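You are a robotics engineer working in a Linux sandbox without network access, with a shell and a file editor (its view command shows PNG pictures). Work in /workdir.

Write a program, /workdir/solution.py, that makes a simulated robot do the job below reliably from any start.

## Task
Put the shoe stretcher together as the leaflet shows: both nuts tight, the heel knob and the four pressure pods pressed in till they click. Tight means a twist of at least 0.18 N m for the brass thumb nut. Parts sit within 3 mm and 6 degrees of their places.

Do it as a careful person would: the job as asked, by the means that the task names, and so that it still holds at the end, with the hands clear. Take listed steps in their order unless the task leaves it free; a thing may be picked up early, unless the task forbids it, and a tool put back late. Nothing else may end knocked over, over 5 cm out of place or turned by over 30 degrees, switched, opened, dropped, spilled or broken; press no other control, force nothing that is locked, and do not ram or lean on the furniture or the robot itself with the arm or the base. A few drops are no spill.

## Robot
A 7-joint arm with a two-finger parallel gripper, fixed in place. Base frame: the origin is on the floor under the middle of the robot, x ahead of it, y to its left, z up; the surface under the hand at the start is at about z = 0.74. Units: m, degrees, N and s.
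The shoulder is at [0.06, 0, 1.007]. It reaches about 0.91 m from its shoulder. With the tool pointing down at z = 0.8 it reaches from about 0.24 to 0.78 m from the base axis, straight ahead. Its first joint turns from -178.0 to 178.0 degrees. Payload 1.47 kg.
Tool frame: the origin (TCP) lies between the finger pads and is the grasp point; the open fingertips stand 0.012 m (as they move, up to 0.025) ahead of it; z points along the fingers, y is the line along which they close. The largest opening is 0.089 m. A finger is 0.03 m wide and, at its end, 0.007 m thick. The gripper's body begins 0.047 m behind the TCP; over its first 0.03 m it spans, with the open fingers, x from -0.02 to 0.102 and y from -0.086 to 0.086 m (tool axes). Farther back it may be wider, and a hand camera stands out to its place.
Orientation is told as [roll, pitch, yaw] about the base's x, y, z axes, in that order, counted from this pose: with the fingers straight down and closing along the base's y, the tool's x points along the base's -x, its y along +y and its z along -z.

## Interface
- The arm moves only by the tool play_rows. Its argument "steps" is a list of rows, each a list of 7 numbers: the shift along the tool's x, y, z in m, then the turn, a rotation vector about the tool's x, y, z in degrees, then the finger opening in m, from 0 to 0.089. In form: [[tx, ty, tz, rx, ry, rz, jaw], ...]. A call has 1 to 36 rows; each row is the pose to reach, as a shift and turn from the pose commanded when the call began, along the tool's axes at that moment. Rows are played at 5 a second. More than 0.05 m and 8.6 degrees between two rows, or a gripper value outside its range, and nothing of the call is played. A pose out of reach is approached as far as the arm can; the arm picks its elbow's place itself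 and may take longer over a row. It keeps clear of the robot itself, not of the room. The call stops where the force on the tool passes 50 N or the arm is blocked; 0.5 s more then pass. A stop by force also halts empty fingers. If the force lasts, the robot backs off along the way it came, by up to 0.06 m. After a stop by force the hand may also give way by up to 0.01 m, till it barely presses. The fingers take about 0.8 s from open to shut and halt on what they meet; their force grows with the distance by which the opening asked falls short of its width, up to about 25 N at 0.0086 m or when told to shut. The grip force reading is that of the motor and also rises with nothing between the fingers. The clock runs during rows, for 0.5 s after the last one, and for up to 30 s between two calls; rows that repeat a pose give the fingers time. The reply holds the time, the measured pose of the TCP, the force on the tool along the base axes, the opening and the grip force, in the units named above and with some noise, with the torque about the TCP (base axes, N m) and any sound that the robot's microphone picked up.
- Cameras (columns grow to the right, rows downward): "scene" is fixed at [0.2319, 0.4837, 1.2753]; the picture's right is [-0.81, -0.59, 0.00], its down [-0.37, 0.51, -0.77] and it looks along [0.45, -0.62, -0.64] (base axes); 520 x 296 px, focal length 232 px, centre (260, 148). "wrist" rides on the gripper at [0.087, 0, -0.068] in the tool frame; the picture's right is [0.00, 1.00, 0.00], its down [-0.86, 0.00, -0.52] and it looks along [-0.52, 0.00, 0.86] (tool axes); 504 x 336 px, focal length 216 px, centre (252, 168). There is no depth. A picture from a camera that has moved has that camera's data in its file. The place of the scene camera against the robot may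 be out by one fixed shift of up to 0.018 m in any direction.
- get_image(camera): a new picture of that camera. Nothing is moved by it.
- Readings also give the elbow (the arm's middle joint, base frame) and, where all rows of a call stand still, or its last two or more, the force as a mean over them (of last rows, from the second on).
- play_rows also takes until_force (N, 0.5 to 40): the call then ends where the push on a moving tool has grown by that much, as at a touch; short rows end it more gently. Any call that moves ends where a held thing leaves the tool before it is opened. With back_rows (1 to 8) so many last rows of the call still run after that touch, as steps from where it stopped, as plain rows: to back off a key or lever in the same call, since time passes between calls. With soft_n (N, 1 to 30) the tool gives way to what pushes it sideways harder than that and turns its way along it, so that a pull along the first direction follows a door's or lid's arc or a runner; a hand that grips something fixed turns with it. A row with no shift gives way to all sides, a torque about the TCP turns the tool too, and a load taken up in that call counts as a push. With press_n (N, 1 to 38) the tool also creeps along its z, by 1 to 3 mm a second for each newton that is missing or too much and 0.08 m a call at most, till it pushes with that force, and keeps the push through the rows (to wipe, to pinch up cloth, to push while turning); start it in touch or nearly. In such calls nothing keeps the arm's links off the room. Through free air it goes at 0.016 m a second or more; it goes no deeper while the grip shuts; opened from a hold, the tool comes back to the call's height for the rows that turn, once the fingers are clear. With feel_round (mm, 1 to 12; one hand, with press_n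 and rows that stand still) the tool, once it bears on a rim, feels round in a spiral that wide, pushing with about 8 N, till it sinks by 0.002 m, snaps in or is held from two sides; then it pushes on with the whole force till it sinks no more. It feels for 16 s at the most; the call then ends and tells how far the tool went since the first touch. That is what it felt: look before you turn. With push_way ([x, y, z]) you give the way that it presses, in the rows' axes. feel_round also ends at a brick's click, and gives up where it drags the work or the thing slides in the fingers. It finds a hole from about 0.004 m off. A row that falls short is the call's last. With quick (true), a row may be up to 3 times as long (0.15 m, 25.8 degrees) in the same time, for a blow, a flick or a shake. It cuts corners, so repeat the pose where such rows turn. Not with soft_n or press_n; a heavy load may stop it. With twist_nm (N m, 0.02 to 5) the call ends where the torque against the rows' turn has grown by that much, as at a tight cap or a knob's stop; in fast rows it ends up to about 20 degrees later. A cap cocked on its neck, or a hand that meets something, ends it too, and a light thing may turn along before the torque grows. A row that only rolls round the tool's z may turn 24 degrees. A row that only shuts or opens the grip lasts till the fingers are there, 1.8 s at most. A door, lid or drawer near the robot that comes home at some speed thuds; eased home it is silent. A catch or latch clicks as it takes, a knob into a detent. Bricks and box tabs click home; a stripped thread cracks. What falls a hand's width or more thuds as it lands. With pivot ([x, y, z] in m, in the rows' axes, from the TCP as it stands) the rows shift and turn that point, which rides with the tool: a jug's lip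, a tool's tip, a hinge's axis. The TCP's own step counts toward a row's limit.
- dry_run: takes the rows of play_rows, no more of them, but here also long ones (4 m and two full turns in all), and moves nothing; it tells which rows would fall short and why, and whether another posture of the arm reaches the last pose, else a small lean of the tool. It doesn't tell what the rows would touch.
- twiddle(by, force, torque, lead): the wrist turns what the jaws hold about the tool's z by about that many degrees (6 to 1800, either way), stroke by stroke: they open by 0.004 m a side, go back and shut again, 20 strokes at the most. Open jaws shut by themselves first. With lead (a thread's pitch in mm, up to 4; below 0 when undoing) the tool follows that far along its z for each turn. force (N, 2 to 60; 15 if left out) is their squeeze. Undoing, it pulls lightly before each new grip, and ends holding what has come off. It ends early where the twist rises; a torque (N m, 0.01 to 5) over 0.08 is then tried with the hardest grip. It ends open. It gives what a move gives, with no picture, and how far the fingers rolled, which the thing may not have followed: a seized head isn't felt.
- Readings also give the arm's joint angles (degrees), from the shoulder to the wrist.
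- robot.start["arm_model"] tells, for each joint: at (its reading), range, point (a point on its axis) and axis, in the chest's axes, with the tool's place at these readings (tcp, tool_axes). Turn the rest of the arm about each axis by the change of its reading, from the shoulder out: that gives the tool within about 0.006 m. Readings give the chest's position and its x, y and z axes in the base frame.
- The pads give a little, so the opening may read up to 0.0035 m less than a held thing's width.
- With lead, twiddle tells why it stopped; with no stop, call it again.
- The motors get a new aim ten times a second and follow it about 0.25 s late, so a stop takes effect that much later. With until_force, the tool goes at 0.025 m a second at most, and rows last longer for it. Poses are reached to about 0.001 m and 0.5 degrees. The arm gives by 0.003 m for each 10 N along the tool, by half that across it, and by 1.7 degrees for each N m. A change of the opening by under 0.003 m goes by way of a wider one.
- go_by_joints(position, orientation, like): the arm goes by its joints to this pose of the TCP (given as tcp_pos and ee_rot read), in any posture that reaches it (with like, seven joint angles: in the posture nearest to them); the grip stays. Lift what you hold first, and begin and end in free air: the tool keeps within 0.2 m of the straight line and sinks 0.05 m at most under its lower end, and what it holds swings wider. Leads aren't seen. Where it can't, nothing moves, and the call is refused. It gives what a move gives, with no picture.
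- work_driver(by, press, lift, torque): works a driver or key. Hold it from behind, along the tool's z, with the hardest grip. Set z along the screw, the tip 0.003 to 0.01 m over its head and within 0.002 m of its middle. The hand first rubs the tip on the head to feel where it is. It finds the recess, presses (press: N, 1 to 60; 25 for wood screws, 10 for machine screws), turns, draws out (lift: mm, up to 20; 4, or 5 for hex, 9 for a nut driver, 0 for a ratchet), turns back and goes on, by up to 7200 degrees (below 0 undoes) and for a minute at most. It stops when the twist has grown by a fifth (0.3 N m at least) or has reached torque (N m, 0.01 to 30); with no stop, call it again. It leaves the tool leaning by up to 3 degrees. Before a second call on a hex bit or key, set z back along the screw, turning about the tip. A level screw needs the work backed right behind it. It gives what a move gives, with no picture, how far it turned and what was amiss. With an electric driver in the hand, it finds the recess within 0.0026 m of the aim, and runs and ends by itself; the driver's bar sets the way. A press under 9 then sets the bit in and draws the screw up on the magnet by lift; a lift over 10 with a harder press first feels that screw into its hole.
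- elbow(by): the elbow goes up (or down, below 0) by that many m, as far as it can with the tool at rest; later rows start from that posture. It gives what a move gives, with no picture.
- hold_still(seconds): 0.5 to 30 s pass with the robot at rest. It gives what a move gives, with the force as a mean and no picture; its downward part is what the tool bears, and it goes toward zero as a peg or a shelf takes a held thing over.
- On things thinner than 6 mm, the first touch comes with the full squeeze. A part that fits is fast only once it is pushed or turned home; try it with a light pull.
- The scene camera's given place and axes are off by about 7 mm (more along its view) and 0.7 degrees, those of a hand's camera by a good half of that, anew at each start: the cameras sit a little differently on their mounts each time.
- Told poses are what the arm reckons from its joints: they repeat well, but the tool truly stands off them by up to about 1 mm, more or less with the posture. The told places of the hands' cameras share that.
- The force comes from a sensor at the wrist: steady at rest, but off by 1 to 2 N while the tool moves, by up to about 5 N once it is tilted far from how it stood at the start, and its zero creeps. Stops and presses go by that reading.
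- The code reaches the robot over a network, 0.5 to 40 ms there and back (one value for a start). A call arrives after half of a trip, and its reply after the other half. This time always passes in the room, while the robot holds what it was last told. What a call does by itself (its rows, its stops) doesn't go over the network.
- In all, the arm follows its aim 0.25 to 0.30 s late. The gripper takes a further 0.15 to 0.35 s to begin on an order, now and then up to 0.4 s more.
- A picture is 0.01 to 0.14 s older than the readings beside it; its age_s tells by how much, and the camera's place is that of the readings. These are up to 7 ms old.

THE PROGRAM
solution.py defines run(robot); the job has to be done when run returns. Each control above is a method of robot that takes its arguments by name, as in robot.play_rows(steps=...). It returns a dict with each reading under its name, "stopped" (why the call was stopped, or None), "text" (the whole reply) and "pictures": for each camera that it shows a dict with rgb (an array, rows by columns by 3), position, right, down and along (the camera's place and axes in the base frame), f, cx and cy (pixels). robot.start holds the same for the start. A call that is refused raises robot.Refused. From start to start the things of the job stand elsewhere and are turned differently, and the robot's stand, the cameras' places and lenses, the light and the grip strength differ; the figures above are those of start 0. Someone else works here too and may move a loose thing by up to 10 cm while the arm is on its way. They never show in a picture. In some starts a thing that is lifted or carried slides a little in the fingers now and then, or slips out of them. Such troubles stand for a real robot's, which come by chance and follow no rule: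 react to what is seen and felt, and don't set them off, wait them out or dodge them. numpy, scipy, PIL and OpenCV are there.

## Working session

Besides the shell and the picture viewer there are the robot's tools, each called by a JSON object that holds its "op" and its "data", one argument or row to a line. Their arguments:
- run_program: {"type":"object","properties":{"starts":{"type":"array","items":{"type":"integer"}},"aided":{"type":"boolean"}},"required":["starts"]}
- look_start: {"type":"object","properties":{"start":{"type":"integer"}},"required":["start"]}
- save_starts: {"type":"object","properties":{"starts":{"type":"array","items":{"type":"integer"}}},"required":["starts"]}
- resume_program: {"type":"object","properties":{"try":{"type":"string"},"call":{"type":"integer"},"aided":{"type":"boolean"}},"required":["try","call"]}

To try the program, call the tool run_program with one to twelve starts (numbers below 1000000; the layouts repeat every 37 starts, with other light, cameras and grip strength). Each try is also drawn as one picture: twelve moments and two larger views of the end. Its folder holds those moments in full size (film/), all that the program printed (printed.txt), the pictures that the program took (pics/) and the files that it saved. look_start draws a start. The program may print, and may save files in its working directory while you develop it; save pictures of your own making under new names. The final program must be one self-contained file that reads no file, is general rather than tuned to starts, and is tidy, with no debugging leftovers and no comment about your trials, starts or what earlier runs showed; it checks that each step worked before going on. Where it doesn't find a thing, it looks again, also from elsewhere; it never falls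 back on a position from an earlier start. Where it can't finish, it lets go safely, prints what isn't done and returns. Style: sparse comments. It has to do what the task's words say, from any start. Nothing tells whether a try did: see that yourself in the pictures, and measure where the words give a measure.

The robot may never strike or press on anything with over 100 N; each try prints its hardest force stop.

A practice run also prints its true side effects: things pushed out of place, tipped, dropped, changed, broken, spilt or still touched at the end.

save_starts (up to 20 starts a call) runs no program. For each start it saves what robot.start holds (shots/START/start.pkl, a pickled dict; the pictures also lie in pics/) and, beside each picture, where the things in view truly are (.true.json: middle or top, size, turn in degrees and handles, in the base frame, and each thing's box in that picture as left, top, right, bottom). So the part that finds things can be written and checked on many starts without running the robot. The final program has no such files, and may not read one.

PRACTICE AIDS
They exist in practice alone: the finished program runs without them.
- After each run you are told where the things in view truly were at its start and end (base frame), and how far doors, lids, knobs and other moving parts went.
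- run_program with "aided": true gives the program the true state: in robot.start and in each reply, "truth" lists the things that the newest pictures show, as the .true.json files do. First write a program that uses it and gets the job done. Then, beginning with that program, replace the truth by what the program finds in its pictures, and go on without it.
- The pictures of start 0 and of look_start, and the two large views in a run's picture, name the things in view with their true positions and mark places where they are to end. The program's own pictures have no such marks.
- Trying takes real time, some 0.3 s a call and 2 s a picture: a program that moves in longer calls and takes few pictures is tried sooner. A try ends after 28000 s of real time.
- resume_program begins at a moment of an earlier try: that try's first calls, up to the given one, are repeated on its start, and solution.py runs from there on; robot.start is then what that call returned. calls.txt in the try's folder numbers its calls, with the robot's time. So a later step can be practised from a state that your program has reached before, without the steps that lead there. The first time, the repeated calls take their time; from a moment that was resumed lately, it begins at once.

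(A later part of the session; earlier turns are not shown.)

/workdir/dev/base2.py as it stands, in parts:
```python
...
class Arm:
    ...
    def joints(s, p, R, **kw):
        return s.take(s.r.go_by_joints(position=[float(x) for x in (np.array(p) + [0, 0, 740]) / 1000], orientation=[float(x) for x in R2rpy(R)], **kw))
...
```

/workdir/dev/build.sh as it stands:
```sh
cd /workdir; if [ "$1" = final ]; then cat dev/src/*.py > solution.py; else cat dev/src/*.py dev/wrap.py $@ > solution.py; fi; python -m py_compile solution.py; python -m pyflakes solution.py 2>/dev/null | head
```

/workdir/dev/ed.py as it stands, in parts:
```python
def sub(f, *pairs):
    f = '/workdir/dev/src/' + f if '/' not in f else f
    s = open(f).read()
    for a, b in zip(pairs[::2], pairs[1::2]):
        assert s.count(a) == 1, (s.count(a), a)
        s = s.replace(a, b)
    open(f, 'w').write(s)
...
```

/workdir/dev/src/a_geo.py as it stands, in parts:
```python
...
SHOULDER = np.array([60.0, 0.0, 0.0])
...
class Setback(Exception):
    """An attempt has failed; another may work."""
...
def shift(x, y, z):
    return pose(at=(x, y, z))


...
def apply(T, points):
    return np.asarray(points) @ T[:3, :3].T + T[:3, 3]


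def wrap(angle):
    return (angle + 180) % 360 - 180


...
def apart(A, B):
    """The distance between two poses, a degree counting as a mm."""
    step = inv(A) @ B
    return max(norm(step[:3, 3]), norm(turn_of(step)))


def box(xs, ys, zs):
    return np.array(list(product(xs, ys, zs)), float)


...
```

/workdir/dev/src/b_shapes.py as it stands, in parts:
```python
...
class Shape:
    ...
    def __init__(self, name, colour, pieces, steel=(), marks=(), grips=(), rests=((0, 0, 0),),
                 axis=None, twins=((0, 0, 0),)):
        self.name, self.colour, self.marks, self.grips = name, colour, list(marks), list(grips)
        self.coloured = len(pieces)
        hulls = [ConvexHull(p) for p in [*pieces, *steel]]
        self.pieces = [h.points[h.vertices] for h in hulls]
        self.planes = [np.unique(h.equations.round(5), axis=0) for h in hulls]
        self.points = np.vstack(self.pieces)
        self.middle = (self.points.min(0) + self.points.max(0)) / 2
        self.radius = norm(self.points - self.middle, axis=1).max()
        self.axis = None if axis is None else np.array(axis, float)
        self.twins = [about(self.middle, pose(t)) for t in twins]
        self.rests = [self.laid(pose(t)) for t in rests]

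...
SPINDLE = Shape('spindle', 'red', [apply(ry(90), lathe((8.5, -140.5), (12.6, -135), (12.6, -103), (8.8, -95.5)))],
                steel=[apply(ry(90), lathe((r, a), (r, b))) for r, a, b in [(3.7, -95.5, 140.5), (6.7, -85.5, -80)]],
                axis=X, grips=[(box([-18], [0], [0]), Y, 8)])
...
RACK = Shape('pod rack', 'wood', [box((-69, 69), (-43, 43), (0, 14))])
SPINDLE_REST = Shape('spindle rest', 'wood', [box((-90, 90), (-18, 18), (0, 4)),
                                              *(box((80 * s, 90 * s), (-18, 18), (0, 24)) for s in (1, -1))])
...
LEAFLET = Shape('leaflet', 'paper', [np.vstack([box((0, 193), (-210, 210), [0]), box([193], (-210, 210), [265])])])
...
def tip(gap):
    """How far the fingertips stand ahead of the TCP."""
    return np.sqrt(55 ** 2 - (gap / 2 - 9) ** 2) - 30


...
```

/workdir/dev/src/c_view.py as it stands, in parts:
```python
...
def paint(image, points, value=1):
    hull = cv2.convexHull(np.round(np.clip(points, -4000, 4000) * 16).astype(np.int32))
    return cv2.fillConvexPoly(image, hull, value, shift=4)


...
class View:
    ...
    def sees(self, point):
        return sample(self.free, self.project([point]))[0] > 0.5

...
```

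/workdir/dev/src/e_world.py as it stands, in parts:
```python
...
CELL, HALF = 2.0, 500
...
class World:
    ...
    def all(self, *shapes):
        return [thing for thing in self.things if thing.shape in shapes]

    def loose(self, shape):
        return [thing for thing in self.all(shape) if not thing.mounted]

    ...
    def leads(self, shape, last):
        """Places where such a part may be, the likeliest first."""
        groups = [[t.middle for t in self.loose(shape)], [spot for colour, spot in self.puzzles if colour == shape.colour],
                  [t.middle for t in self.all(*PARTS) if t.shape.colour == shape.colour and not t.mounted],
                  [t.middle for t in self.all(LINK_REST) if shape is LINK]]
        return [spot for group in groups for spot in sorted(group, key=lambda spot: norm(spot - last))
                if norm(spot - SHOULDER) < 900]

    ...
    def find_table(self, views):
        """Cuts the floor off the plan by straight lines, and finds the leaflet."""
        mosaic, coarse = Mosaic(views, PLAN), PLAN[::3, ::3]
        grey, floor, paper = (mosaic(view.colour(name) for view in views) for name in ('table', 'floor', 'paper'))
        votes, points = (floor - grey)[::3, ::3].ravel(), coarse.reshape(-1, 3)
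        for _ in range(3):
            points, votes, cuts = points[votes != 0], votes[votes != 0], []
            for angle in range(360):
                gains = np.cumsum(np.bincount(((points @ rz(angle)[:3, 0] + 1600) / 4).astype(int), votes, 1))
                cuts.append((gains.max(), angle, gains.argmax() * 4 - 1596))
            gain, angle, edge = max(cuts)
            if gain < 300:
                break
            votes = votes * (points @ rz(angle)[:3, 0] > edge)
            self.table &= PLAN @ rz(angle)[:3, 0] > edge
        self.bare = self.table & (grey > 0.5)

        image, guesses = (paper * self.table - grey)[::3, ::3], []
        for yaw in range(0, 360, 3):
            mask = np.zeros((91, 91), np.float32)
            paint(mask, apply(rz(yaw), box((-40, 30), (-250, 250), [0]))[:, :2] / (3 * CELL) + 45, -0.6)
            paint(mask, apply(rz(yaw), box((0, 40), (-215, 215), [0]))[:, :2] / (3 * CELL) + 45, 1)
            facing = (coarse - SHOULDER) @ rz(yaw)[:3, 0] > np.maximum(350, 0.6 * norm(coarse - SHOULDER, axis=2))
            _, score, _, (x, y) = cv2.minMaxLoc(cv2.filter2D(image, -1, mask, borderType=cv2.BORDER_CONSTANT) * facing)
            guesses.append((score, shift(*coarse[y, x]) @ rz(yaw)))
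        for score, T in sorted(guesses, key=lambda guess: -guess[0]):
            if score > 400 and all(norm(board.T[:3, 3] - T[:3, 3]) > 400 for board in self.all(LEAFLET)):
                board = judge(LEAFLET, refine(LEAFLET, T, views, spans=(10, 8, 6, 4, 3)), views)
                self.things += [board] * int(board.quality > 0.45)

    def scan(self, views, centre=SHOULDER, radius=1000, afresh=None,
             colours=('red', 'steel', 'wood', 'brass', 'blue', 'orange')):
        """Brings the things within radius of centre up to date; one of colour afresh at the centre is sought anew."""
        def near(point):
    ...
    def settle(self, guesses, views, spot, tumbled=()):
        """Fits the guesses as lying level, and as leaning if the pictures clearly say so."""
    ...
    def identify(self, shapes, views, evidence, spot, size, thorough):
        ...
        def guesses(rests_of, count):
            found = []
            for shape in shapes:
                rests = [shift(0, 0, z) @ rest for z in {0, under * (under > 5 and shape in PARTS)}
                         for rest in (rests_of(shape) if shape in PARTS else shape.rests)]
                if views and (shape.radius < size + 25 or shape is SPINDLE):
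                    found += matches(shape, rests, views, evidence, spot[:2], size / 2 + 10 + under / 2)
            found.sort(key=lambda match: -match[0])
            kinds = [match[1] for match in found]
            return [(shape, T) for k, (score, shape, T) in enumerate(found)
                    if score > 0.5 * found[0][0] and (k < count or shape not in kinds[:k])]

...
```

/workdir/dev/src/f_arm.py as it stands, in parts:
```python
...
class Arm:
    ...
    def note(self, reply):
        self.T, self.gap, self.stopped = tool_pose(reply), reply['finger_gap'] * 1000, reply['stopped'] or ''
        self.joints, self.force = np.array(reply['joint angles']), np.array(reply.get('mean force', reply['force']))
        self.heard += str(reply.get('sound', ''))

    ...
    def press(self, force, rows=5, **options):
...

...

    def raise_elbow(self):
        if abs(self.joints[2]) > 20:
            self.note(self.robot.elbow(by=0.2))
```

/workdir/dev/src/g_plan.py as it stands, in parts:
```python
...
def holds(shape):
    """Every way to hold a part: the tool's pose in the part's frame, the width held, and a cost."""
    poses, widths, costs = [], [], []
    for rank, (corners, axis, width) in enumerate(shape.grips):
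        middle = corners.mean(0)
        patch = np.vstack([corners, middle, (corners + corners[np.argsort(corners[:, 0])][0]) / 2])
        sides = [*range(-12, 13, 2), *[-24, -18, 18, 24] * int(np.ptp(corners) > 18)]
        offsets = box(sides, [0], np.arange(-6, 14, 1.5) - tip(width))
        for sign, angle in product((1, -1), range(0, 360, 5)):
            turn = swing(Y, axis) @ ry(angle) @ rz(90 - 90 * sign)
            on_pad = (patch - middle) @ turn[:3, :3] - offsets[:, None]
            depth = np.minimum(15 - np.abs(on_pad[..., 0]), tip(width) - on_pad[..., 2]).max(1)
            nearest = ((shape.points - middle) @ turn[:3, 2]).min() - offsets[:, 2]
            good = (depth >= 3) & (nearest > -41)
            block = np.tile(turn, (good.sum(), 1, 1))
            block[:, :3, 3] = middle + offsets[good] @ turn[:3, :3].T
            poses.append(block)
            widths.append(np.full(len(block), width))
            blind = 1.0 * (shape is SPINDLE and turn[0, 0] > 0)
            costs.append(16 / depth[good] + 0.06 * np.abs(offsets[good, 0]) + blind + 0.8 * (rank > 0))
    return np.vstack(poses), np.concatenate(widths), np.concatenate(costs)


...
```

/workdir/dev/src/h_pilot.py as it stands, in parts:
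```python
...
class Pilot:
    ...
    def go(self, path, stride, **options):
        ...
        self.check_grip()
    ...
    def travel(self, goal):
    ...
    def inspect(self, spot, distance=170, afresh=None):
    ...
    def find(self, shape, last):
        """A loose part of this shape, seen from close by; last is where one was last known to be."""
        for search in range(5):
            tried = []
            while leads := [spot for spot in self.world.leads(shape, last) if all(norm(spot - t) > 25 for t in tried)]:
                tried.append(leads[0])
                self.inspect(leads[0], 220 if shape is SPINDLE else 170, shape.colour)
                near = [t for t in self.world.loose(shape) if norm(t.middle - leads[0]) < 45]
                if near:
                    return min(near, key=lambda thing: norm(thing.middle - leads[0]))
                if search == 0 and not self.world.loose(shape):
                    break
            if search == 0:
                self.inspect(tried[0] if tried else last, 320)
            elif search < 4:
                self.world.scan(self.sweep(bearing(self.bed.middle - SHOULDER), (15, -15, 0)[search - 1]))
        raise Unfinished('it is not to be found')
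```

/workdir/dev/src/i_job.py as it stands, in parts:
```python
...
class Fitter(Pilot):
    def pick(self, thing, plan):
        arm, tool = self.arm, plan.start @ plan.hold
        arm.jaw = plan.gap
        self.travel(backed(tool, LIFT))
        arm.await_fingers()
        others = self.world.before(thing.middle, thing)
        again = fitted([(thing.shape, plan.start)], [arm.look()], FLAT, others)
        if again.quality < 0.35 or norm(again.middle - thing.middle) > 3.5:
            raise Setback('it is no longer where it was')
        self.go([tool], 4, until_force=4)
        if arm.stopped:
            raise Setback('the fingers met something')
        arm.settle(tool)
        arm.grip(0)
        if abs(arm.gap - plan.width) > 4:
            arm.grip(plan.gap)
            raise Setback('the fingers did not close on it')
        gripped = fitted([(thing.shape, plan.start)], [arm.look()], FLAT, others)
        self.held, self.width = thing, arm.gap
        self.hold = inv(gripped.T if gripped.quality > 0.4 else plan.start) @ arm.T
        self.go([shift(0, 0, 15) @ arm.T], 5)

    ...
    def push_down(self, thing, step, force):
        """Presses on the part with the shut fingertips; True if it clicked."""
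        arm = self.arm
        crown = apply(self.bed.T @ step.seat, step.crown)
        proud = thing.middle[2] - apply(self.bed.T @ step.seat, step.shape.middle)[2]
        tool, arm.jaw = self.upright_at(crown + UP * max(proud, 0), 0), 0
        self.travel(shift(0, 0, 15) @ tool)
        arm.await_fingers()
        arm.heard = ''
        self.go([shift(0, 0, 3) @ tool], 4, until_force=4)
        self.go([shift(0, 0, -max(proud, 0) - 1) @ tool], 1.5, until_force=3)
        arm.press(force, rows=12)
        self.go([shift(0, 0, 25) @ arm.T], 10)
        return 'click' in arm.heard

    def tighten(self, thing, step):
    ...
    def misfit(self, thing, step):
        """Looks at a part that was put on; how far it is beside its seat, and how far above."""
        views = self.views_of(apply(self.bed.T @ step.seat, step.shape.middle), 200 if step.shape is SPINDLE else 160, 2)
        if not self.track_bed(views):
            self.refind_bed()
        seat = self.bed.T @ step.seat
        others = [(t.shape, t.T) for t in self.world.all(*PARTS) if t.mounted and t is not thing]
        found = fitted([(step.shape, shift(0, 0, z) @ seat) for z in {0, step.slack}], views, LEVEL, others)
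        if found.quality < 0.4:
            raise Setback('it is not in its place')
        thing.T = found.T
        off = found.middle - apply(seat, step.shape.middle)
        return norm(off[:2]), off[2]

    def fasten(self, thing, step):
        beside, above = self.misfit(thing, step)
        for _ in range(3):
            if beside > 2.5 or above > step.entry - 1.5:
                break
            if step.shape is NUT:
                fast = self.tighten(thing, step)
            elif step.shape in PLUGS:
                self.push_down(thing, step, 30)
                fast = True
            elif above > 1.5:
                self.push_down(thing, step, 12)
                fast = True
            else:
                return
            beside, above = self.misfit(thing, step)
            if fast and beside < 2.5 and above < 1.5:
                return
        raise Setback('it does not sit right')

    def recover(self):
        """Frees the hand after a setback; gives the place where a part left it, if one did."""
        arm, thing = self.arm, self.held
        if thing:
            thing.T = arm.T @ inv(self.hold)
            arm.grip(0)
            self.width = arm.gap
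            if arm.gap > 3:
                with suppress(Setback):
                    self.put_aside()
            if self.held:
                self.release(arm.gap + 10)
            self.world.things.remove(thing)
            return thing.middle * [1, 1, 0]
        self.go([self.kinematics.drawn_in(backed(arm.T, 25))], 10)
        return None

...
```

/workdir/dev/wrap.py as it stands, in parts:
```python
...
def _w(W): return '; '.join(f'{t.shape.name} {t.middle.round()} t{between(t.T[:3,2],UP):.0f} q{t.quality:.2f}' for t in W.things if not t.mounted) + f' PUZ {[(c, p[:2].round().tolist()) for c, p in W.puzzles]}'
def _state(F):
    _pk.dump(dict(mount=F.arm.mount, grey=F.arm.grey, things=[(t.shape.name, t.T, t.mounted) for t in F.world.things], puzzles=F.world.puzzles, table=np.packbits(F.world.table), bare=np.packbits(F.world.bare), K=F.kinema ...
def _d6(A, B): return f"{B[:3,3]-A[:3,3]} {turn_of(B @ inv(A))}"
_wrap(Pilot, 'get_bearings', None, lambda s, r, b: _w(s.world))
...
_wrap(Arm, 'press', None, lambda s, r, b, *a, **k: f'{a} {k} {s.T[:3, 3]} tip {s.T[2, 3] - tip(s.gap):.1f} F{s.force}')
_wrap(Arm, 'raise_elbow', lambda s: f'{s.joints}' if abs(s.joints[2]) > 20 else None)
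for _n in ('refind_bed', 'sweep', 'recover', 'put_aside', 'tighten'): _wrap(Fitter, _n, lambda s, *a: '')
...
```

View /workdir/pics/m.png

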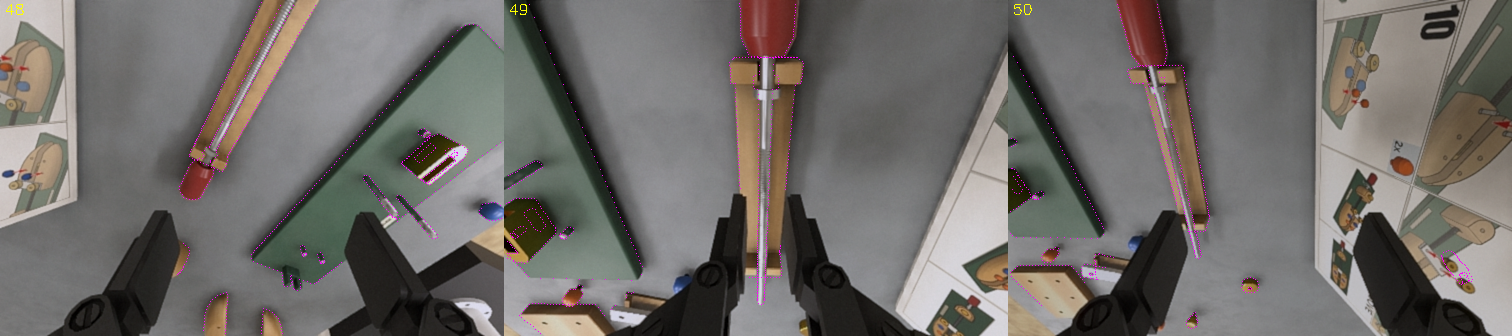

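```bash
. /workdir/dev/env.sh; python - <<'E'
from ed import *
sub('b_shapes.py','box((-90, 90), (-18, 18), (0, 4))','box((-90, 90), (-18, 18), (0, 6))',
 '''        self.axis = None if''','''        self.sight = max(170, 2.15 * self.radius)
        self.axis = None if''')
sub('g_plan.py','''        patch = np.vstack([corners, middle, (corners + corners[np.argsort(corners[:, 0])][0]) / 2])
''','''        patch = np.unique(np.vstack(corners[:, None] + corners) / 2, axis=0)
''','0.06 * np.abs(offsets[good, 0]) + blind + 0.8 * (rank > 0))','0.06 * (np.abs(offsets[good, 0]) + offsets[good, 2]) + blind + 0.8 * (rank > 0))')
sub('g_plan.py','0.06 * (np.abs(offsets[good, 0]) + offsets[good, 2]) + blind + 0.8 * (rank > 0))','0.06 * (np.abs(offsets[good, 0]) + offsets[good, 2] + tip(width))\n                         + blind + 0.8 * (rank > 0))')
sub('f_arm.py',"str(reply.get('sound', ''))","str(reply.get('heard', ''))",
'''    def raise_elbow(self):
        if abs(self.joints[2]) > 20:''','''    def raise_elbow(self, lean):
        if abs(self.joints[2]) > lean:''')
sub('e_world.py','''                self.things += [board] * int(board.quality > 0.45)
''','''                self.things += [board] * int(board.quality > 0.45)
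        for board in self.all(LEAFLET):
            behind = apply(board.T, [(0, 212, 0), (0, -212, 0), (600, 500, 0), (600, -500, 0)])
            self.table &= paint(np.zeros(self.table.shape, np.uint8), (behind - SHOULDER)[:, :2] / CELL + HALF) == 0
''','''            found.sort(key=lambda match: -match[0])
''','''            found = sorted((match for match in found if any(view.sees(match[2][:3, 3]) for view in views)),
                           key=lambda match: -match[0])
''')
sub('e_world.py','view.sees(match[2][:3, 3])','view.sees(apply(match[2], match[1].middle))')
sub('h_pilot.py','''        for _ in range(3):
            self.arm.raise_elbow()
''','''        for lean in (45, 10, 10):
            self.arm.raise_elbow(lean)
''','''                self.inspect(leads[0], 220 if shape is SPINDLE else 170, shape.colour)
                near = [t for t in self.world.loose(shape) if norm(t.middle - leads[0]) < 45]
                if near:
                    return min(near, key=lambda thing: norm(thing.middle - leads[0]))
''','''                with suppress(Setback):
                    self.inspect(leads[0], shape.sight, shape.colour)
                    near = [t for t in self.world.loose(shape) if norm(t.middle - leads[0]) < 45]
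                    if near:
                        return min(near, key=lambda thing: norm(thing.middle - leads[0]))
''','''                self.inspect(tried[0] if tried else last, 320)
''','''                with suppress(Setback):
                    self.inspect(tried[0] if tried else last, 320)
''')
sub('i_job.py','''        if arm.stopped:
            raise Setback('the fingers met something')
        arm.settle(tool)
''','''        if arm.stopped:
            if apart(arm.T, tool) > 3:
                raise Setback('the fingers met something')
            tool = shift(0, 0, arm.T[2, 3] + 1 - tool[2, 3]) @ tool
            self.go([tool], 4)
        arm.settle(tool)
''','200 if step.shape is SPINDLE else 160, 2)','step.shape.sight, 2)',
'''        """Presses on the part with the shut fingertips; True if it clicked."""''','''        """Presses on the part with the shut fingertips."""''',
'''        arm.heard = ''
''','','''        arm.press(force, rows=12)
        self.go([shift(0, 0, 25) @ arm.T], 10)
        return 'click' in arm.heard
''','''        arm.press(force, rows=8)
        self.go([shift(0, 0, 25) @ arm.T], 10)
''','''        for _ in range(3):
            if beside > 2.5''','''        for force in (12, 22, 32):
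            if beside > 2.5''','''                self.push_down(thing, step, 30)
                fast = True
''','''                self.push_down(thing, step, force)
                fast = 'snap' in self.arm.heard or 'click' in self.arm.heard or force > 30
''','self.push_down(thing, step, 12)','self.push_down(thing, step, force)',
'''        for _ in range(3):
            self.travel(tool(step.entry + 10))
''','''        for _ in range(3):
            self.travel(tool(step.entry + 10))
            arm.heard = ''
''')
sub('dev/wrap.py',"lambda s: f'{s.joints}' if abs(s.joints[2]) > 20 else None","lambda s, lean: f'{s.joints}' if abs(s.joints[2]) > lean else None",
"def _state(F):\n","def _state(F):\n    if _D['c'] > 60: return\n")
E
sh dev/build.sh
```

```text
(no output)
```

{"op": "run_program", "data": {
  "starts": [0,1,3,4,5,6,7,8,9,10,11,12],
  "aided": true
}}

```text
start 0: the program ran to its end; ended at 1307 s after 643 calls; force stops 0; side effects: none; picture: runs/014_start0/film.png
truly, at the start (base frame, m): stretcher bed middle [0.412, -0.139, 0.776], turned -92.0 degrees; brass wedge middle [0.559, -0.022, 0.753], turned 170.0 degrees; screw spindle middle [0.592, -0.195, 0.76], turned -91.0 degrees; heel block middle [0.592, 0.069, 0.762], turned 150.0 degrees; hinge link middle [0.447, -0.385, 0.754], turned -110.0 degrees; left toe block middle [0.45, 0.209, 0.758], turned -66.0 degrees; right toe block middle [0.327, 0.207, 0.758], turned -62.0 degrees; brass thumb nut middle [0.52, -0.369, 0.745], turned -83.0 degrees; blue pressure pod middle [0.268, -0.199, 0.75], turned -117.0 degrees; brass thumb nut middle [0.654, -0.43, 0.745], turned 104.0 degrees; blue pressure pod middle [0.507, -0.317, 0.75], turned 169.0 degrees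; orange pressure pod middle [0.376, -0.34, 0.75], turned 180.0 degrees; heel knob middle [0.543, -0.53, 0.751], turned -37.0 degrees; spindle rest middle [0.591, -0.192, 0.752], turned -91.0 degrees; link rest middle [0.447, -0.385, 0.745], turned -110.0 degrees; leaflet middle [0.829, -0.165, 0.873], turned -84.0 degrees
truly, at the end (base frame, m): stretcher bed middle [0.412, -0.139, 0.776], turned -92.0 degrees; brass wedge middle [0.409, -0.214, 0.768], turned -92.0 degrees; screw spindle middle [0.414, -0.079, 0.773], turned -92.0 degrees; heel block middle [0.416, -0.037, 0.777], turned -93.0 degrees; hinge link middle [0.411, -0.163, 0.794], turned -93.0 degrees; left toe block middle [0.438, -0.223, 0.773], turned -92.0 degrees; right toe block middle [0.38, -0.22, 0.773], turned -93.0 degrees; brass thumb nut middle [0.437, -0.164, 0.803], turned -91.0 degrees; blue pressure pod middle [0.436, -0.208, 0.794], turned -135.0 degrees; orange pressure pod middle [0.387, -0.244, 0.794], turned -87.0 degrees; brass thumb nut middle [0.385, -0.162, 0.803], turned 82.0 degrees; blue pressure pod middle [0.383, -0.206, 0.794], turned -168.0 degrees; orange pressure pod middle [0.429, -0.246, 0.794], turned 163.0 degrees; heel knob middle [0.416, -0.039, 0.804], turned -27.0 degrees; spindle rest middle [0.591, -0.192, 0.752], turned -91.0 degrees; link rest middle [0.447, -0.385, 0.745], turned -110.0 degrees
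time 1307.1 pics 183 setbacks 3

start 1: the program ran to its end; ended at 433 s after 258 calls; force stops 0; side effects: none; picture: runs/014_start1/film.png
truly, at the start (base frame, m): stretcher bed middle [0.269, 0.422, 0.776], turned 135.0 degrees; brass wedge middle [0.172, 0.749, 0.753], turned 121.0 degrees; screw spindle middle [0.361, 0.538, 0.76], turned -54.0 degrees; heel block middle [0.024, 0.49, 0.762], turned 29.0 degrees; hinge link middle [0.596, 0.38, 0.754], turned -66.0 degrees; left toe block middle [0.105, 0.628, 0.758], turned -61.0 degrees; right toe block middle [0.044, 0.572, 0.758], turned -41.0 degrees; brass thumb nut middle [0.575, 0.271, 0.745], turned 104.0 degrees; blue pressure pod middle [0.648, 0.09, 0.75], turned 108.0 degrees; orange pressure pod middle [0.533, 0.322, 0.75], turned -163.0 degrees; brass thumb nut middle [0.526, 0.229, 0.745], turned -101.0 degrees; heel knob middle [0.668, 0.431, 0.751], turned -49.0 degrees; pod rack middle [0.483, 0.13, 0.747], turned -45.0 degrees; link rest middle [0.596, 0.38, 0.745], turned -66.0 degrees
truly, at the end (base frame, m): stretcher bed middle [0.269, 0.422, 0.776], turned 135.0 degrees; brass wedge middle [0.206, 0.468, 0.771], turned 130.0 degrees; screw spindle middle [0.317, 0.382, 0.768], turned 131.0 degrees; heel block middle [0.024, 0.49, 0.762], turned 29.0 degrees; hinge link middle [0.596, 0.38, 0.754], turned -66.0 degrees; left toe block middle [0.105, 0.628, 0.758], turned -61.0 degrees; right toe block middle [0.044, 0.572, 0.758], turned -41.0 degrees; brass thumb nut middle [0.575, 0.271, 0.745], turned 104.0 degrees; blue pressure pod middle [0.648, 0.09, 0.75], turned 108.0 degrees; orange pressure pod middle [0.533, 0.322, 0.75], turned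 -163.0 degrees; brass thumb nut middle [0.526, 0.229, 0.745], turned -101.0 degrees; blue pressure pod middle [0.271, 0.237, 0.75], turned 27.0 degrees; orange pressure pod middle [0.23, 0.308, 0.75], turned 106.0 degrees; heel knob middle [0.668, 0.431, 0.751], turned -49.0 degrees; spindle rest middle [0.356, 0.538, 0.752], turned -55.0 degrees; pod rack middle [0.483, 0.13, 0.747], turned -45.0 degrees
Not fitted: spindle, heel block, left toe block, right toe block, link, thumb nut, thumb nut, heel knob, blue pod, blue pod, orange pod, orange pod. For the first of these: there is no way to grip it.
time 432.6 pics 93 setbacks 2

start 3: the program ran to its end; ended at 1094 s after 508 calls; force stops 0; side effects: none; picture: runs/014_start3/film.png
truly, at the start (base frame, m): stretcher bed middle [0.455, -0.14, 0.776], turned -90.0 degrees; brass wedge middle [0.608, -0.155, 0.753], turned -77.0 degrees; screw spindle middle [0.555, -0.203, 0.76], turned -93.0 degrees; heel block middle [0.604, 0.012, 0.762], turned -28.0 degrees; hinge link middle [0.604, -0.411, 0.754], turned -66.0 degrees; left toe block middle [0.49, 0.207, 0.758], turned -74.0 degrees; right toe block middle [0.327, 0.153, 0.758], turned -69.0 degrees; brass thumb nut middle [0.341, -0.21, 0.745], turned -37.0 degrees; blue pressure pod middle [0.327, -0.037, 0.75], turned -142.0 degrees; orange pressure pod middle [0.632, -0.236, 0.75], turned 154.0 degrees; brass thumb nut middle [0.343, -0.269, 0.745], turned 17.0 degrees; blue pressure pod middle [0.539, -0.524, 0.75], turned -66.0 degrees; orange pressure pod middle [0.255, -0.626, 0.75], turned -118.0 degrees; heel knob middle [0.509, -0.412, 0.751], turned 55.0 degrees; pod rack middle [0.333, -0.45, 0.747], turned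 -90.0 degrees; spindle rest middle [0.555, -0.2, 0.752], turned -93.0 degrees
truly, at the end (base frame, m): stretcher bed middle [0.455, -0.14, 0.776], turned -90.0 degrees; brass wedge middle [0.455, -0.215, 0.768], turned -90.0 degrees; screw spindle middle [0.454, -0.08, 0.773], turned -90.0 degrees; heel block middle [0.455, -0.038, 0.777], turned -89.0 degrees; hinge link middle [0.455, -0.164, 0.794], turned -89.0 degrees; left toe block middle [0.484, -0.223, 0.773], turned -90.0 degrees; right toe block middle [0.426, -0.222, 0.773], turned -91.0 degrees; brass thumb nut middle [0.481, -0.164, 0.803], turned -61.0 degrees; blue pressure pod middle [0.481, -0.209, 0.794], turned -171.0 degrees; orange pressure pod middle [0.475, -0.247, 0.794], turned 125.0 degrees; brass thumb nut middle [0.429, -0.164, 0.803], turned 1.0 degrees; blue pressure pod middle [0.429, -0.208, 0.794], turned -84.0 degrees; orange pressure pod middle [0.434, -0.246, 0.794], turned -90.0 degrees; heel knob middle [0.455, -0.04, 0.804], turned -164.0 degrees; spindle rest middle [0.557, -0.2, 0.752], turned -93.0 degrees; link rest middle [0.604, -0.411, 0.745], turned -66.0 degrees
time 1093.6 pics 141 setbacks 0

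start 4: the program ran to its end; ended at 1102 s after 529 calls; force stops 0; side effects: none; picture: runs/014_start4/film.png
truly, at the start (base frame, m): stretcher bed middle [0.431, 0.063, 0.776], turned -87.0 degrees; brass wedge middle [0.536, 0.263, 0.753], turned 48.0 degrees; screw spindle middle [0.616, 0.045, 0.76], turned -75.0 degrees; heel block middle [0.565, 0.346, 0.762], turned 0.0 degrees; hinge link middle [0.605, -0.222, 0.754], turned -58.0 degrees; left toe block middle [0.465, 0.417, 0.758], turned -71.0 degrees; right toe block middle [0.332, 0.354, 0.758], turned -104.0 degrees; brass thumb nut middle [0.307, -0.262, 0.745], turned -175.0 degrees; blue pressure pod middle [0.465, -0.226, 0.75], turned 101.0 degrees; orange pressure pod middle [0.702, 0.026, 0.75], turned 144.0 degrees; brass thumb nut middle [0.516, -0.213, 0.745], turned -87.0 degrees; blue pressure pod middle [0.382, -0.376, 0.75], turned 77.0 degrees; orange pressure pod middle [0.341, -0.083, 0.75], turned 99.0 degrees; heel knob middle [0.502, -0.326, 0.751], turned -176.0 degrees; spindle rest middle [0.614, 0.048, 0.752], turned -75.0 degrees
truly, at the end (base frame, m): stretcher bed middle [0.431, 0.063, 0.776], turned -87.0 degrees; brass wedge middle [0.435, -0.012, 0.768], turned -87.0 degrees; screw spindle middle [0.428, 0.123, 0.773], turned -87.0 degrees; heel block middle [0.426, 0.166, 0.777], turned -87.0 degrees; hinge link middle [0.432, 0.039, 0.794], turned -88.0 degrees; left toe block middle [0.464, -0.017, 0.773], turned -88.0 degrees; right toe block middle [0.406, -0.021, 0.773], turned -87.0 degrees; brass thumb nut middle [0.406, 0.038, 0.803], turned -180.0 degrees; blue pressure pod middle [0.46, -0.003, 0.794], turned 84.0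 degrees; orange pressure pod middle [0.416, -0.044, 0.794], turned 101.0 degrees; brass thumb nut middle [0.458, 0.04, 0.803], turned -90.0 degrees; blue pressure pod middle [0.408, -0.006, 0.794], turned 75.0 degrees; orange pressure pod middle [0.456, -0.041, 0.794], turned 55.0 degrees; heel knob middle [0.426, 0.163, 0.804], turned -155.0 degrees; spindle rest middle [0.614, 0.048, 0.752], turned -75.0 degrees; pod rack middle [0.383, -0.25, 0.747], turned -90.0 degrees
time 1102.2 pics 148 setbacks 0

start 5: the program ran to its end; ended at 756 s after 417 calls; force stops 0; side effects: none; picture: runs/014_start5/film.png
truly, at the start (base frame, m): stretcher bed middle [0.493, -0.145, 0.776], turned -86.0 degrees; brass wedge middle [0.616, 0.083, 0.753], turned -71.0 degrees; screw spindle middle [0.646, -0.149, 0.76], turned -77.0 degrees; heel block middle [0.706, 0.204, 0.762], turned -2.0 degrees; hinge link middle [0.489, -0.448, 0.754], turned -86.0 degrees; left toe block middle [0.487, 0.174, 0.758], turned -116.0 degrees; right toe block middle [0.349, 0.158, 0.758], turned -76.0 degrees; brass thumb nut middle [0.545, -0.36, 0.745], turned 157.0 degrees; blue pressure pod middle [0.4, -0.549, 0.75], turned -37.0 degrees; orange pressure pod middle [0.373, -0.052, 0.75], turned -110.0 degrees; brass thumb nut middle [0.365, -0.252, 0.745], turned 165.0 degrees; blue pressure pod middle [0.319, -0.248, 0.75], turned 136.0 degrees; orange pressure pod middle [0.326, -0.597, 0.75], turned -176.0 degrees; heel knob middle [0.588, -0.447, 0.751], turned 95.0 degrees; pod rack middle [0.383, -0.45, 0.747], turned -90.0 degrees; link rest middle [0.489, -0.448, 0.745], turned -86.0 degrees
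truly, at the end (base frame, m): stretcher bed middle [0.493, -0.145, 0.776], turned -86.0 degrees; brass wedge middle [0.479, -0.209, 0.763], turned -87.0 degrees; screw spindle middle [0.492, -0.087, 0.768], turned -85.0 degrees; heel block middle [0.487, -0.043, 0.777], turned -85.0 degrees; hinge link middle [0.489, -0.448, 0.754], turned -86.0 degrees; left toe block middle [0.529, -0.226, 0.777], turned -86.0 degrees; right toe block middle [0.349, 0.158, 0.758], turned -76.0 degrees; brass thumb nut middle [0.545, -0.36, 0.745], turned 157.0 degrees; blue pressure pod middle [0.4, -0.549, 0.75], turned -37.0 degrees; brass thumb nut middle [0.365, -0.252, 0.745], turned 165.0 degrees; blue pressure pod middle [0.319, -0.248, 0.75], turned 136.0 degrees; heel knob middle [0.588, -0.447, 0.751], turned 95.0 degrees; link rest middle [0.489, -0.448, 0.745], turned -86.0 degrees; spindle rest middle [0.647, -0.145, 0.752], turned -76.0 degrees; pod rack middle [0.383, -0.45, 0.747], turned -90.0 degrees; leaflet middle [0.889, -0.151, 0.873], turned -106.0 degrees
Not fitted: left toe block, right toe block, link, thumb nut, thumb nut, heel knob, blue pod, blue pod, orange pod, orange pod. For the first of these: there is no way to grip it.
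time 755.7 pics 135 setbacks 1

start 6: the program ran to its end; ended at 1791 s after 894 calls; force stops 0; side effects: none; picture: runs/014_start6/film.png
truly, at the start (base frame, m): stretcher bed middle [0.318, 0.353, 0.776], turned 134.0 degrees; brass wedge middle [0.416, 0.399, 0.753], turned 100.0 degrees; screw spindle middle [0.485, 0.499, 0.76], turned -49.0 degrees; heel block middle [0.375, 0.499, 0.762], turned 97.0 degrees; hinge link middle [0.716, 0.386, 0.754], turned -46.0 degrees; left toe block middle [0.232, 0.632, 0.758], turned -41.0 degrees; right toe block middle [0.124, 0.626, 0.758], turned -45.0 degrees; brass thumb nut middle [0.649, 0.433, 0.745], turned 16.0 degrees; blue pressure pod middle [0.61, 0.38, 0.75], turned -44.0 degrees; orange pressure pod middle [0.624, 0.341, 0.75], turned -47.0 degrees; brass thumb nut middle [0.68, 0.056, 0.745], turned 117.0 degrees; blue pressure pod middle [0.581, 0.151, 0.756], turned 25.0 degrees; orange pressure pod middle [0.582, 0.284, 0.75], turned 169.0 degrees; heel knob middle [0.518, 0.302, 0.751], turned 154.0 degrees
truly, at the end (base frame, m): stretcher bed middle [0.313, 0.346, 0.776], turned 138.0 degrees; brass wedge middle [0.263, 0.372, 0.763], turned 143.0 degrees; screw spindle middle [0.359, 0.309, 0.768], turned 136.0 degrees; heel block middle [0.389, 0.278, 0.777], turned 138.0 degrees; hinge link middle [0.716, 0.386, 0.754], turned -46.0 degrees; left toe block middle [0.235, 0.382, 0.788], turned 135.0 degrees; right toe block middle [0.124, 0.626, 0.758], turned -45.0 degrees; brass thumb nut middle [0.649, 0.433, 0.745], turned 16.0 degrees; blue pressure pod middle [0.61, 0.38, 0.75], turned -44.0 degrees; orange pressure pod middle [0.624, 0.341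, 0.75], turned -47.0 degrees; brass thumb nut middle [0.68, 0.056, 0.745], turned 117.0 degrees; blue pressure pod middle [0.581, 0.151, 0.756], turned 25.0 degrees; heel knob middle [0.518, 0.302, 0.751], turned 154.0 degrees; spindle rest middle [0.483, 0.501, 0.752], turned -48.0 degrees; pod rack middle [0.503, 0.143, 0.747], turned -30.0 degrees
Not fitted: left toe block, right toe block, link, thumb nut, thumb nut, heel knob, blue pod, blue pod, orange pod, orange pod. For the first of these: it does not sit right.
time 1791.3 pics 222 setbacks 1

start 7: the program ran to its end; ended at 424 s after 284 calls; force stops 0; side effects: none; picture: runs/014_start7/film.png
truly, at the start (base frame, m): stretcher bed middle [0.341, 0.407, 0.776], turned -49.0 degrees; brass wedge middle [0.102, 0.743, 0.753], turned -49.0 degrees; screw spindle middle [0.439, 0.489, 0.76], turned -39.0 degrees; heel block middle [0.178, 0.364, 0.762], turned -144.0 degrees; hinge link middle [0.523, 0.28, 0.754], turned -46.0 degrees; left toe block middle [0.194, 0.667, 0.758], turned -38.0 degrees; right toe block middle [0.035, 0.547, 0.758], turned -70.0 degrees; brass thumb nut middle [0.783, 0.398, 0.745], turned -170.0 degrees; blue pressure pod middle [0.343, 0.17, 0.75], turned 168.0 degrees; orange pressure pod middle [0.725, 0.1, 0.75], turned 77.0 degrees; brass thumb nut middle [0.65, 0.306, 0.745], turned -65.0 degrees; blue pressure pod middle [0.313, 0.232, 0.75], turned 15.0 degrees; orange pressure pod middle [0.579, 0.137, 0.75], turned 177.0 degrees; heel knob middle [0.581, 0.226, 0.751], turned 141.0 degrees; spindle rest middle [0.436, 0.491, 0.752], turned -39.0 degrees
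truly, at the end (base frame, m): stretcher bed middle [0.342, 0.407, 0.776], turned -49.0 degrees; brass wedge middle [0.379, 0.345, 0.769], turned -50.0 degrees; screw spindle middle [0.307, 0.456, 0.768], turned -45.0 degrees; heel block middle [0.178, 0.364, 0.762], turned -144.0 degrees; hinge link middle [0.523, 0.28, 0.754], turned -46.0 degrees; left toe block middle [0.194, 0.667, 0.758], turned -38.0 degrees; right toe block middle [0.035, 0.547, 0.758], turned -70.0 degrees; brass thumb nut middle [0.783, 0.398, 0.745], turned -170.0 degrees; blue pressure pod middle [0.343, 0.17, 0.75], turned 168.0 degrees; orange pressure pod middle [0.725, 0.1, 0.75], turned 77.0 degrees; brass thumb nut middle [0.65, 0.306, 0.745], turned -65.0 degrees; blue pressure pod middle [0.313, 0.232, 0.75], turned 15.0 degrees; orange pressure pod middle [0.579, 0.137, 0.75], turned 177.0 degrees; heel knob middle [0.581, 0.226, 0.751], turned 141.0 degrees; spindle rest middle [0.436, 0.491, 0.752], turned -39.0 degrees; link rest middle [0.523, 0.28, 0.745], turned -46.0 degrees
Not fitted: spindle, heel block, left toe block, right toe block, link, thumb nut, thumb nut, heel knob, blue pod, blue pod, orange pod, orange pod. For the first of these: there is no way to grip it.
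time 424.3 pics 99 setbacks 3

start 8: the program ran to its end; ended at 1321 s after 653 calls; force stops 0; side effects: none; picture: runs/014_start8/film.png
truly, at the start (base frame, m): stretcher bed middle [0.389, 0.328, 0.776], turned 146.0 degrees; brass wedge middle [0.415, 0.619, 0.753], turned 129.0 degrees; screw spindle middle [0.487, 0.418, 0.76], turned -43.0 degrees; heel block middle [0.378, 0.767, 0.762], turned 69.0 degrees; hinge link middle [0.685, 0.289, 0.754], turned -11.0 degrees; left toe block middle [0.199, 0.634, 0.758], turned -63.0 degrees; right toe block middle [0.071, 0.512, 0.758], turned -28.0 degrees; blue pressure pod middle [0.354, 0.179, 0.75], turned -58.0 degrees; brass thumb nut middle [0.416, 0.11, 0.745], turned 63.0 degrees; blue pressure pod middle [0.614, 0.362, 0.75], turned 17.0 degrees
truly, at the end (base frame, m): stretcher bed middle [0.389, 0.328, 0.776], turned 146.0 degrees; brass wedge middle [0.327, 0.37, 0.768], turned 146.0 degrees; screw spindle middle [0.438, 0.296, 0.773], turned 146.0 degrees; heel block middle [0.474, 0.271, 0.777], turned 147.0 degrees; hinge link middle [0.37, 0.342, 0.794], turned -34.0 degrees; left toe block middle [0.305, 0.35, 0.773], turned 146.0 degrees; right toe block middle [0.336, 0.398, 0.773], turned 147.0 degrees; brass thumb nut middle [0.383, 0.363, 0.803], turned 140.0 degrees; blue pressure pod middle [0.319, 0.344, 0.794], turned -33.0 degrees; orange pressure pod middle [0.312, 0.403, 0.794], turned 78.0 degrees; brass thumb nut middle [0.355, 0.32, 0.803], turned 74.0 degrees; blue pressure pod middle [0.347, 0.387, 0.794], turned -91.0 degrees; orange pressure pod middle [0.291, 0.371, 0.794], turned -174.0 degrees; spindle rest middle [0.485, 0.421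, 0.752], turned -43.0 degrees; leaflet middle [0.737, 0.539, 0.873], turned -35.0 degrees; link rest middle [0.685, 0.289, 0.745], turned -11.0 degrees
time 1321.3 pics 178 setbacks 0

start 9: the program ran to its end; ended at 1080 s after 691 calls; force stops 0; side effects: none; picture: runs/014_start9/film.png
truly, at the start (base frame, m): stretcher bed middle [0.371, -0.042, 0.776], turned 107.0 degrees; brass wedge middle [0.657, 0.097, 0.753], turned 8.0 degrees; screw spindle middle [0.564, -0.071, 0.76], turned -80.0 degrees; heel block middle [0.594, 0.206, 0.762], turned 80.0 degrees; hinge link middle [0.439, -0.415, 0.754], turned -77.0 degrees; left toe block middle [0.437, 0.248, 0.758], turned -87.0 degrees; right toe block middle [0.34, 0.259, 0.758], turned -66.0 degrees; brass thumb nut middle [0.585, -0.305, 0.745], turned 106.0 degrees; blue pressure pod middle [0.234, -0.257, 0.75], turned -173.0 degrees; orange pressure pod middle [0.369, -0.54, 0.75], turned 116.0 degrees; brass thumb nut middle [0.416, -0.342, 0.745], turned -44.0 degrees; blue pressure pod middle [0.514, -0.259, 0.75], turned -121.0 degrees; orange pressure pod middle [0.6, -0.248, 0.75], turned -104.0 degrees; heel knob middle [0.292, -0.246, 0.751], turned 66.0 degrees; pod rack middle [0.333, -0.4, 0.747], turned -90.0 degrees; link rest middle [0.439, -0.415, 0.745], turned -77.0 degrees
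truly, at the end (base frame, m): stretcher bed middle [0.371, -0.042, 0.776], turned 107.0 degrees; brass wedge middle [0.334, 0.025, 0.771], turned 84.0 degrees; screw spindle middle [0.391, -0.099, 0.768], turned 105.0 degrees; heel block middle [0.594, 0.206, 0.762], turned 80.0 degrees; hinge link middle [0.439, -0.415, 0.754], turned -77.0 degrees; left toe block middle [0.437, 0.248, 0.758], turned -87.0 degrees; right toe block middle [0.34, 0.259, 0.758], turned -66.0 degrees; blue pressure pod middle [0.234, -0.257, 0.75], turned -173.0 degrees; blue pressure pod middle [0.514, -0.259, 0.75], turned -121.0 degrees; orange pressure pod middle [0.6, -0.248, 0.75], turned -104.0 degrees; heel knob middle [0.292, -0.246, 0.751], turned 66.0 degrees; leaflet middle [0.747, -0.196, 0.873], turned -92.0 degrees; spindle rest middle [0.563, -0.067, 0.752], turned -80.0 degrees
Not fitted: spindle, heel block, left toe block, right toe block, link, thumb nut, thumb nut, heel knob, blue pod, blue pod, orange pod, orange pod. For the first of these: it does not sit right.
time 1079.6 pics 192 setbacks 3

start 10: the program ran to its end; ended at 1270 s after 660 calls; force stops 0; side effects: none; picture: runs/014_start10/film.png
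truly, at the start (base frame, m): stretcher bed middle [0.497, -0.184, 0.776], turned -93.0 degrees; brass wedge middle [0.679, 0.167, 0.753], turned 0.0 degrees; screw spindle middle [0.606, -0.176, 0.76], turned -92.0 degrees; heel block middle [0.71, 0.08, 0.762], turned 174.0 degrees; hinge link middle [0.566, -0.432, 0.754], turned -122.0 degrees; left toe block middle [0.53, 0.153, 0.758], turned -53.0 degrees; right toe block middle [0.394, 0.103, 0.758], turned -59.0 degrees; brass thumb nut middle [0.304, -0.445, 0.745], turned -138.0 degrees; blue pressure pod middle [0.345, -0.121, 0.75], turned 167.0 degrees; brass thumb nut middle [0.661, -0.289, 0.745], turned -11.0 degrees; blue pressure pod middle [0.504, -0.545, 0.75], turned 90.0 degrees; orange pressure pod middle [0.398, -0.155, 0.75], turned -66.0 degrees; heel knob middle [0.306, -0.228, 0.751], turned -2.0 degrees
truly, at the end (base frame, m): stretcher bed middle [0.497, -0.184, 0.776], turned -93.0 degrees; brass wedge middle [0.492, -0.258, 0.768], turned -94.0 degrees; screw spindle middle [0.5, -0.123, 0.773], turned -94.0 degrees; heel block middle [0.503, -0.081, 0.777], turned -93.0 degrees; hinge link middle [0.496, -0.207, 0.794], turned -94.0 degrees; left toe block middle [0.521, -0.267, 0.773], turned -94.0 degrees; right toe block middle [0.463, -0.264, 0.773], turned -94.0 degrees; brass thumb nut middle [0.47, -0.206, 0.803], turned -141.0 degrees; blue pressure pod middle [0.519, -0.253, 0.794], turned 132.0 degrees; orange pressure pod middle [0.471, -0.288, 0.794], turned -105.0 degrees; brass thumb nut middle [0.522, -0.209, 0.803], turned -26.0 degrees; blue pressure pod middle [0.467, -0.249, 0.794], turned 88.0 degrees; orange pressure pod middle [0.51, -0.29, 0.794],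 turned -98.0 degrees; heel knob middle [0.503, -0.083, 0.804], turned 10.0 degrees; spindle rest middle [0.607, -0.173, 0.752], turned -91.0 degrees; link rest middle [0.566, -0.432, 0.745], turned -122.0 degrees
time 1270.0 pics 190 setbacks 8

start 11: the program ran to its end; ended at 1014 s after 489 calls; force stops 0; side effects: none; picture: runs/014_start11/film.png
truly, at the start (base frame, m): stretcher bed middle [0.362, 0.413, 0.776], turned -50.0 degrees; brass wedge middle [0.249, 0.627, 0.753], turned -99.0 degrees; screw spindle middle [0.437, 0.503, 0.76], turned -47.0 degrees; heel block middle [0.159, 0.432, 0.762], turned -169.0 degrees; hinge link middle [0.664, 0.321, 0.754], turned -45.0 degrees; left toe block middle [0.137, 0.592, 0.758], turned -33.0 degrees; right toe block middle [0.035, 0.587, 0.758], turned -47.0 degrees; brass thumb nut middle [0.523, 0.206, 0.745], turned -140.0 degrees; blue pressure pod middle [0.565, 0.26, 0.75], turned -169.0 degrees; brass thumb nut middle [0.698, 0.141, 0.745], turned 7.0 degrees; blue pressure pod middle [0.615, 0.412, 0.75], turned -88.0 degrees; orange pressure pod middle [0.384, 0.127, 0.75], turned -73.0 degrees; heel knob middle [0.595, 0.216, 0.751], turned 76.0 degrees; pod rack middle [0.483, 0.129, 0.747], turned -45.0 degrees; link rest middle [0.664, 0.321, 0.745], turned -45.0 degrees; spindle rest middle [0.434, 0.505, 0.752], turned -47.0 degrees
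truly, at the end (base frame, m): stretcher bed middle [0.362, 0.413, 0.776], turned -50.0 degrees; brass wedge middle [0.411, 0.356, 0.768], turned -49.0 degrees; screw spindle middle [0.323, 0.459, 0.773], turned -50.0 degrees; heel block middle [0.297, 0.491, 0.777], turned -49.0 degrees; hinge link middle [0.378, 0.395, 0.794], turned -50.0 degrees; left toe block middle [0.437, 0.369, 0.773], turned -50.0 degrees; right toe block middle [0.394, 0.331, 0.773], turned -49.0 degrees; brass thumb nut middle [0.398, 0.412, 0.803], turned -140.0 degrees; blue pressure pod middle [0.387, 0.344, 0.794], turned 154.0 degrees; orange pressure pod middle [0.446, 0.345, 0.794], turned -153.0 degrees; brass thumb nut middle [0.358, 0.378, 0.803], turned -8.0 degrees; blue pressure pod middle [0.426, 0.378, 0.794], turned -138.0 degrees; orange pressure pod middle [0.416, 0.319, 0.794], turned -94.0 degrees; heel knob middle [0.298, 0.49, 0.804], turned 85.0 degrees; spindle rest middle [0.434, 0.505, 0.752], turned -47.0 degrees; link rest middle [0.664, 0.321, 0.745], turned -45.0 degrees
time 1013.5 pics 139 setbacks 1

start 12: the program ran to its end; ended at 1092 s after 512 calls; force stops 0; side effects: none; picture: runs/014_start12/film.png
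truly, at the start (base frame, m): stretcher bed middle [0.42, 0.349, 0.776], turned -49.0 degrees; brass wedge middle [0.229, 0.31, 0.753], turned -41.0 degrees; screw spindle middle [0.568, 0.422, 0.76], turned -38.0 degrees; heel block middle [0.418, 0.621, 0.762], turned -57.0 degrees; hinge link middle [0.767, 0.177, 0.754], turned -32.0 degrees; left toe block middle [0.208, 0.518, 0.758], turned -57.0 degrees; right toe block middle [0.15, 0.452, 0.758], turned -54.0 degrees; brass thumb nut middle [0.424, 0.116, 0.745], turned 163.0 degrees; blue pressure pod middle [0.719, 0.305, 0.75], turned -7.0 degrees; orange pressure pod middle [0.628, 0.22, 0.75], turned 170.0 degrees; brass thumb nut middle [0.489, 0.107, 0.745], turned -67.0 degrees; blue pressure pod middle [0.7, 0.087, 0.75], turned 26.0 degrees; orange pressure pod middle [0.77, 0.279, 0.75], turned 108.0 degrees; heel knob middle [0.607, 0.115, 0.751], turned -136.0 degrees; pod rack middle [0.589, 0.024, 0.747], turned -45.0 degrees; link rest middle [0.767, 0.177, 0.745], turned -32.0 degrees
truly, at the end (base frame, m): stretcher bed middle [0.42, 0.349, 0.776], turned -49.0 degrees; brass wedge middle [0.47, 0.292, 0.768], turned -48.0 degrees; screw spindle middle [0.381, 0.393, 0.773], turned -48.0 degrees; heel block middle [0.352, 0.425, 0.777], turned -49.0 degrees; hinge link middle [0.436, 0.331, 0.794], turned -49.0 degrees; left toe block middle [0.497, 0.306, 0.773], turned -48.0 degrees; right toe block middle [0.453, 0.268, 0.773], turned -48.0 degrees; brass thumb nut middle [0.455, 0.348, 0.803], turned 136.0 degrees; blue pressure pod middle [0.485, 0.315, 0.794], turned -16.0 degrees; orange pressure pod middle [0.506, 0.283, 0.794], turned -176.0 degrees; brass thumb nut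 middle [0.416, 0.313, 0.803], turned -79.0 degrees; blue pressure pod middle [0.446, 0.281, 0.794], turned 10.0 degrees; orange pressure pod middle [0.476, 0.256, 0.794], turned 148.0 degrees; heel knob middle [0.354, 0.423, 0.804], turned -121.0 degrees; spindle rest middle [0.564, 0.423, 0.752], turned -38.0 degrees; pod rack middle [0.589, 0.024, 0.747], turned -45.0 degrees
time 1092.4 pics 148 setbacks 0
```

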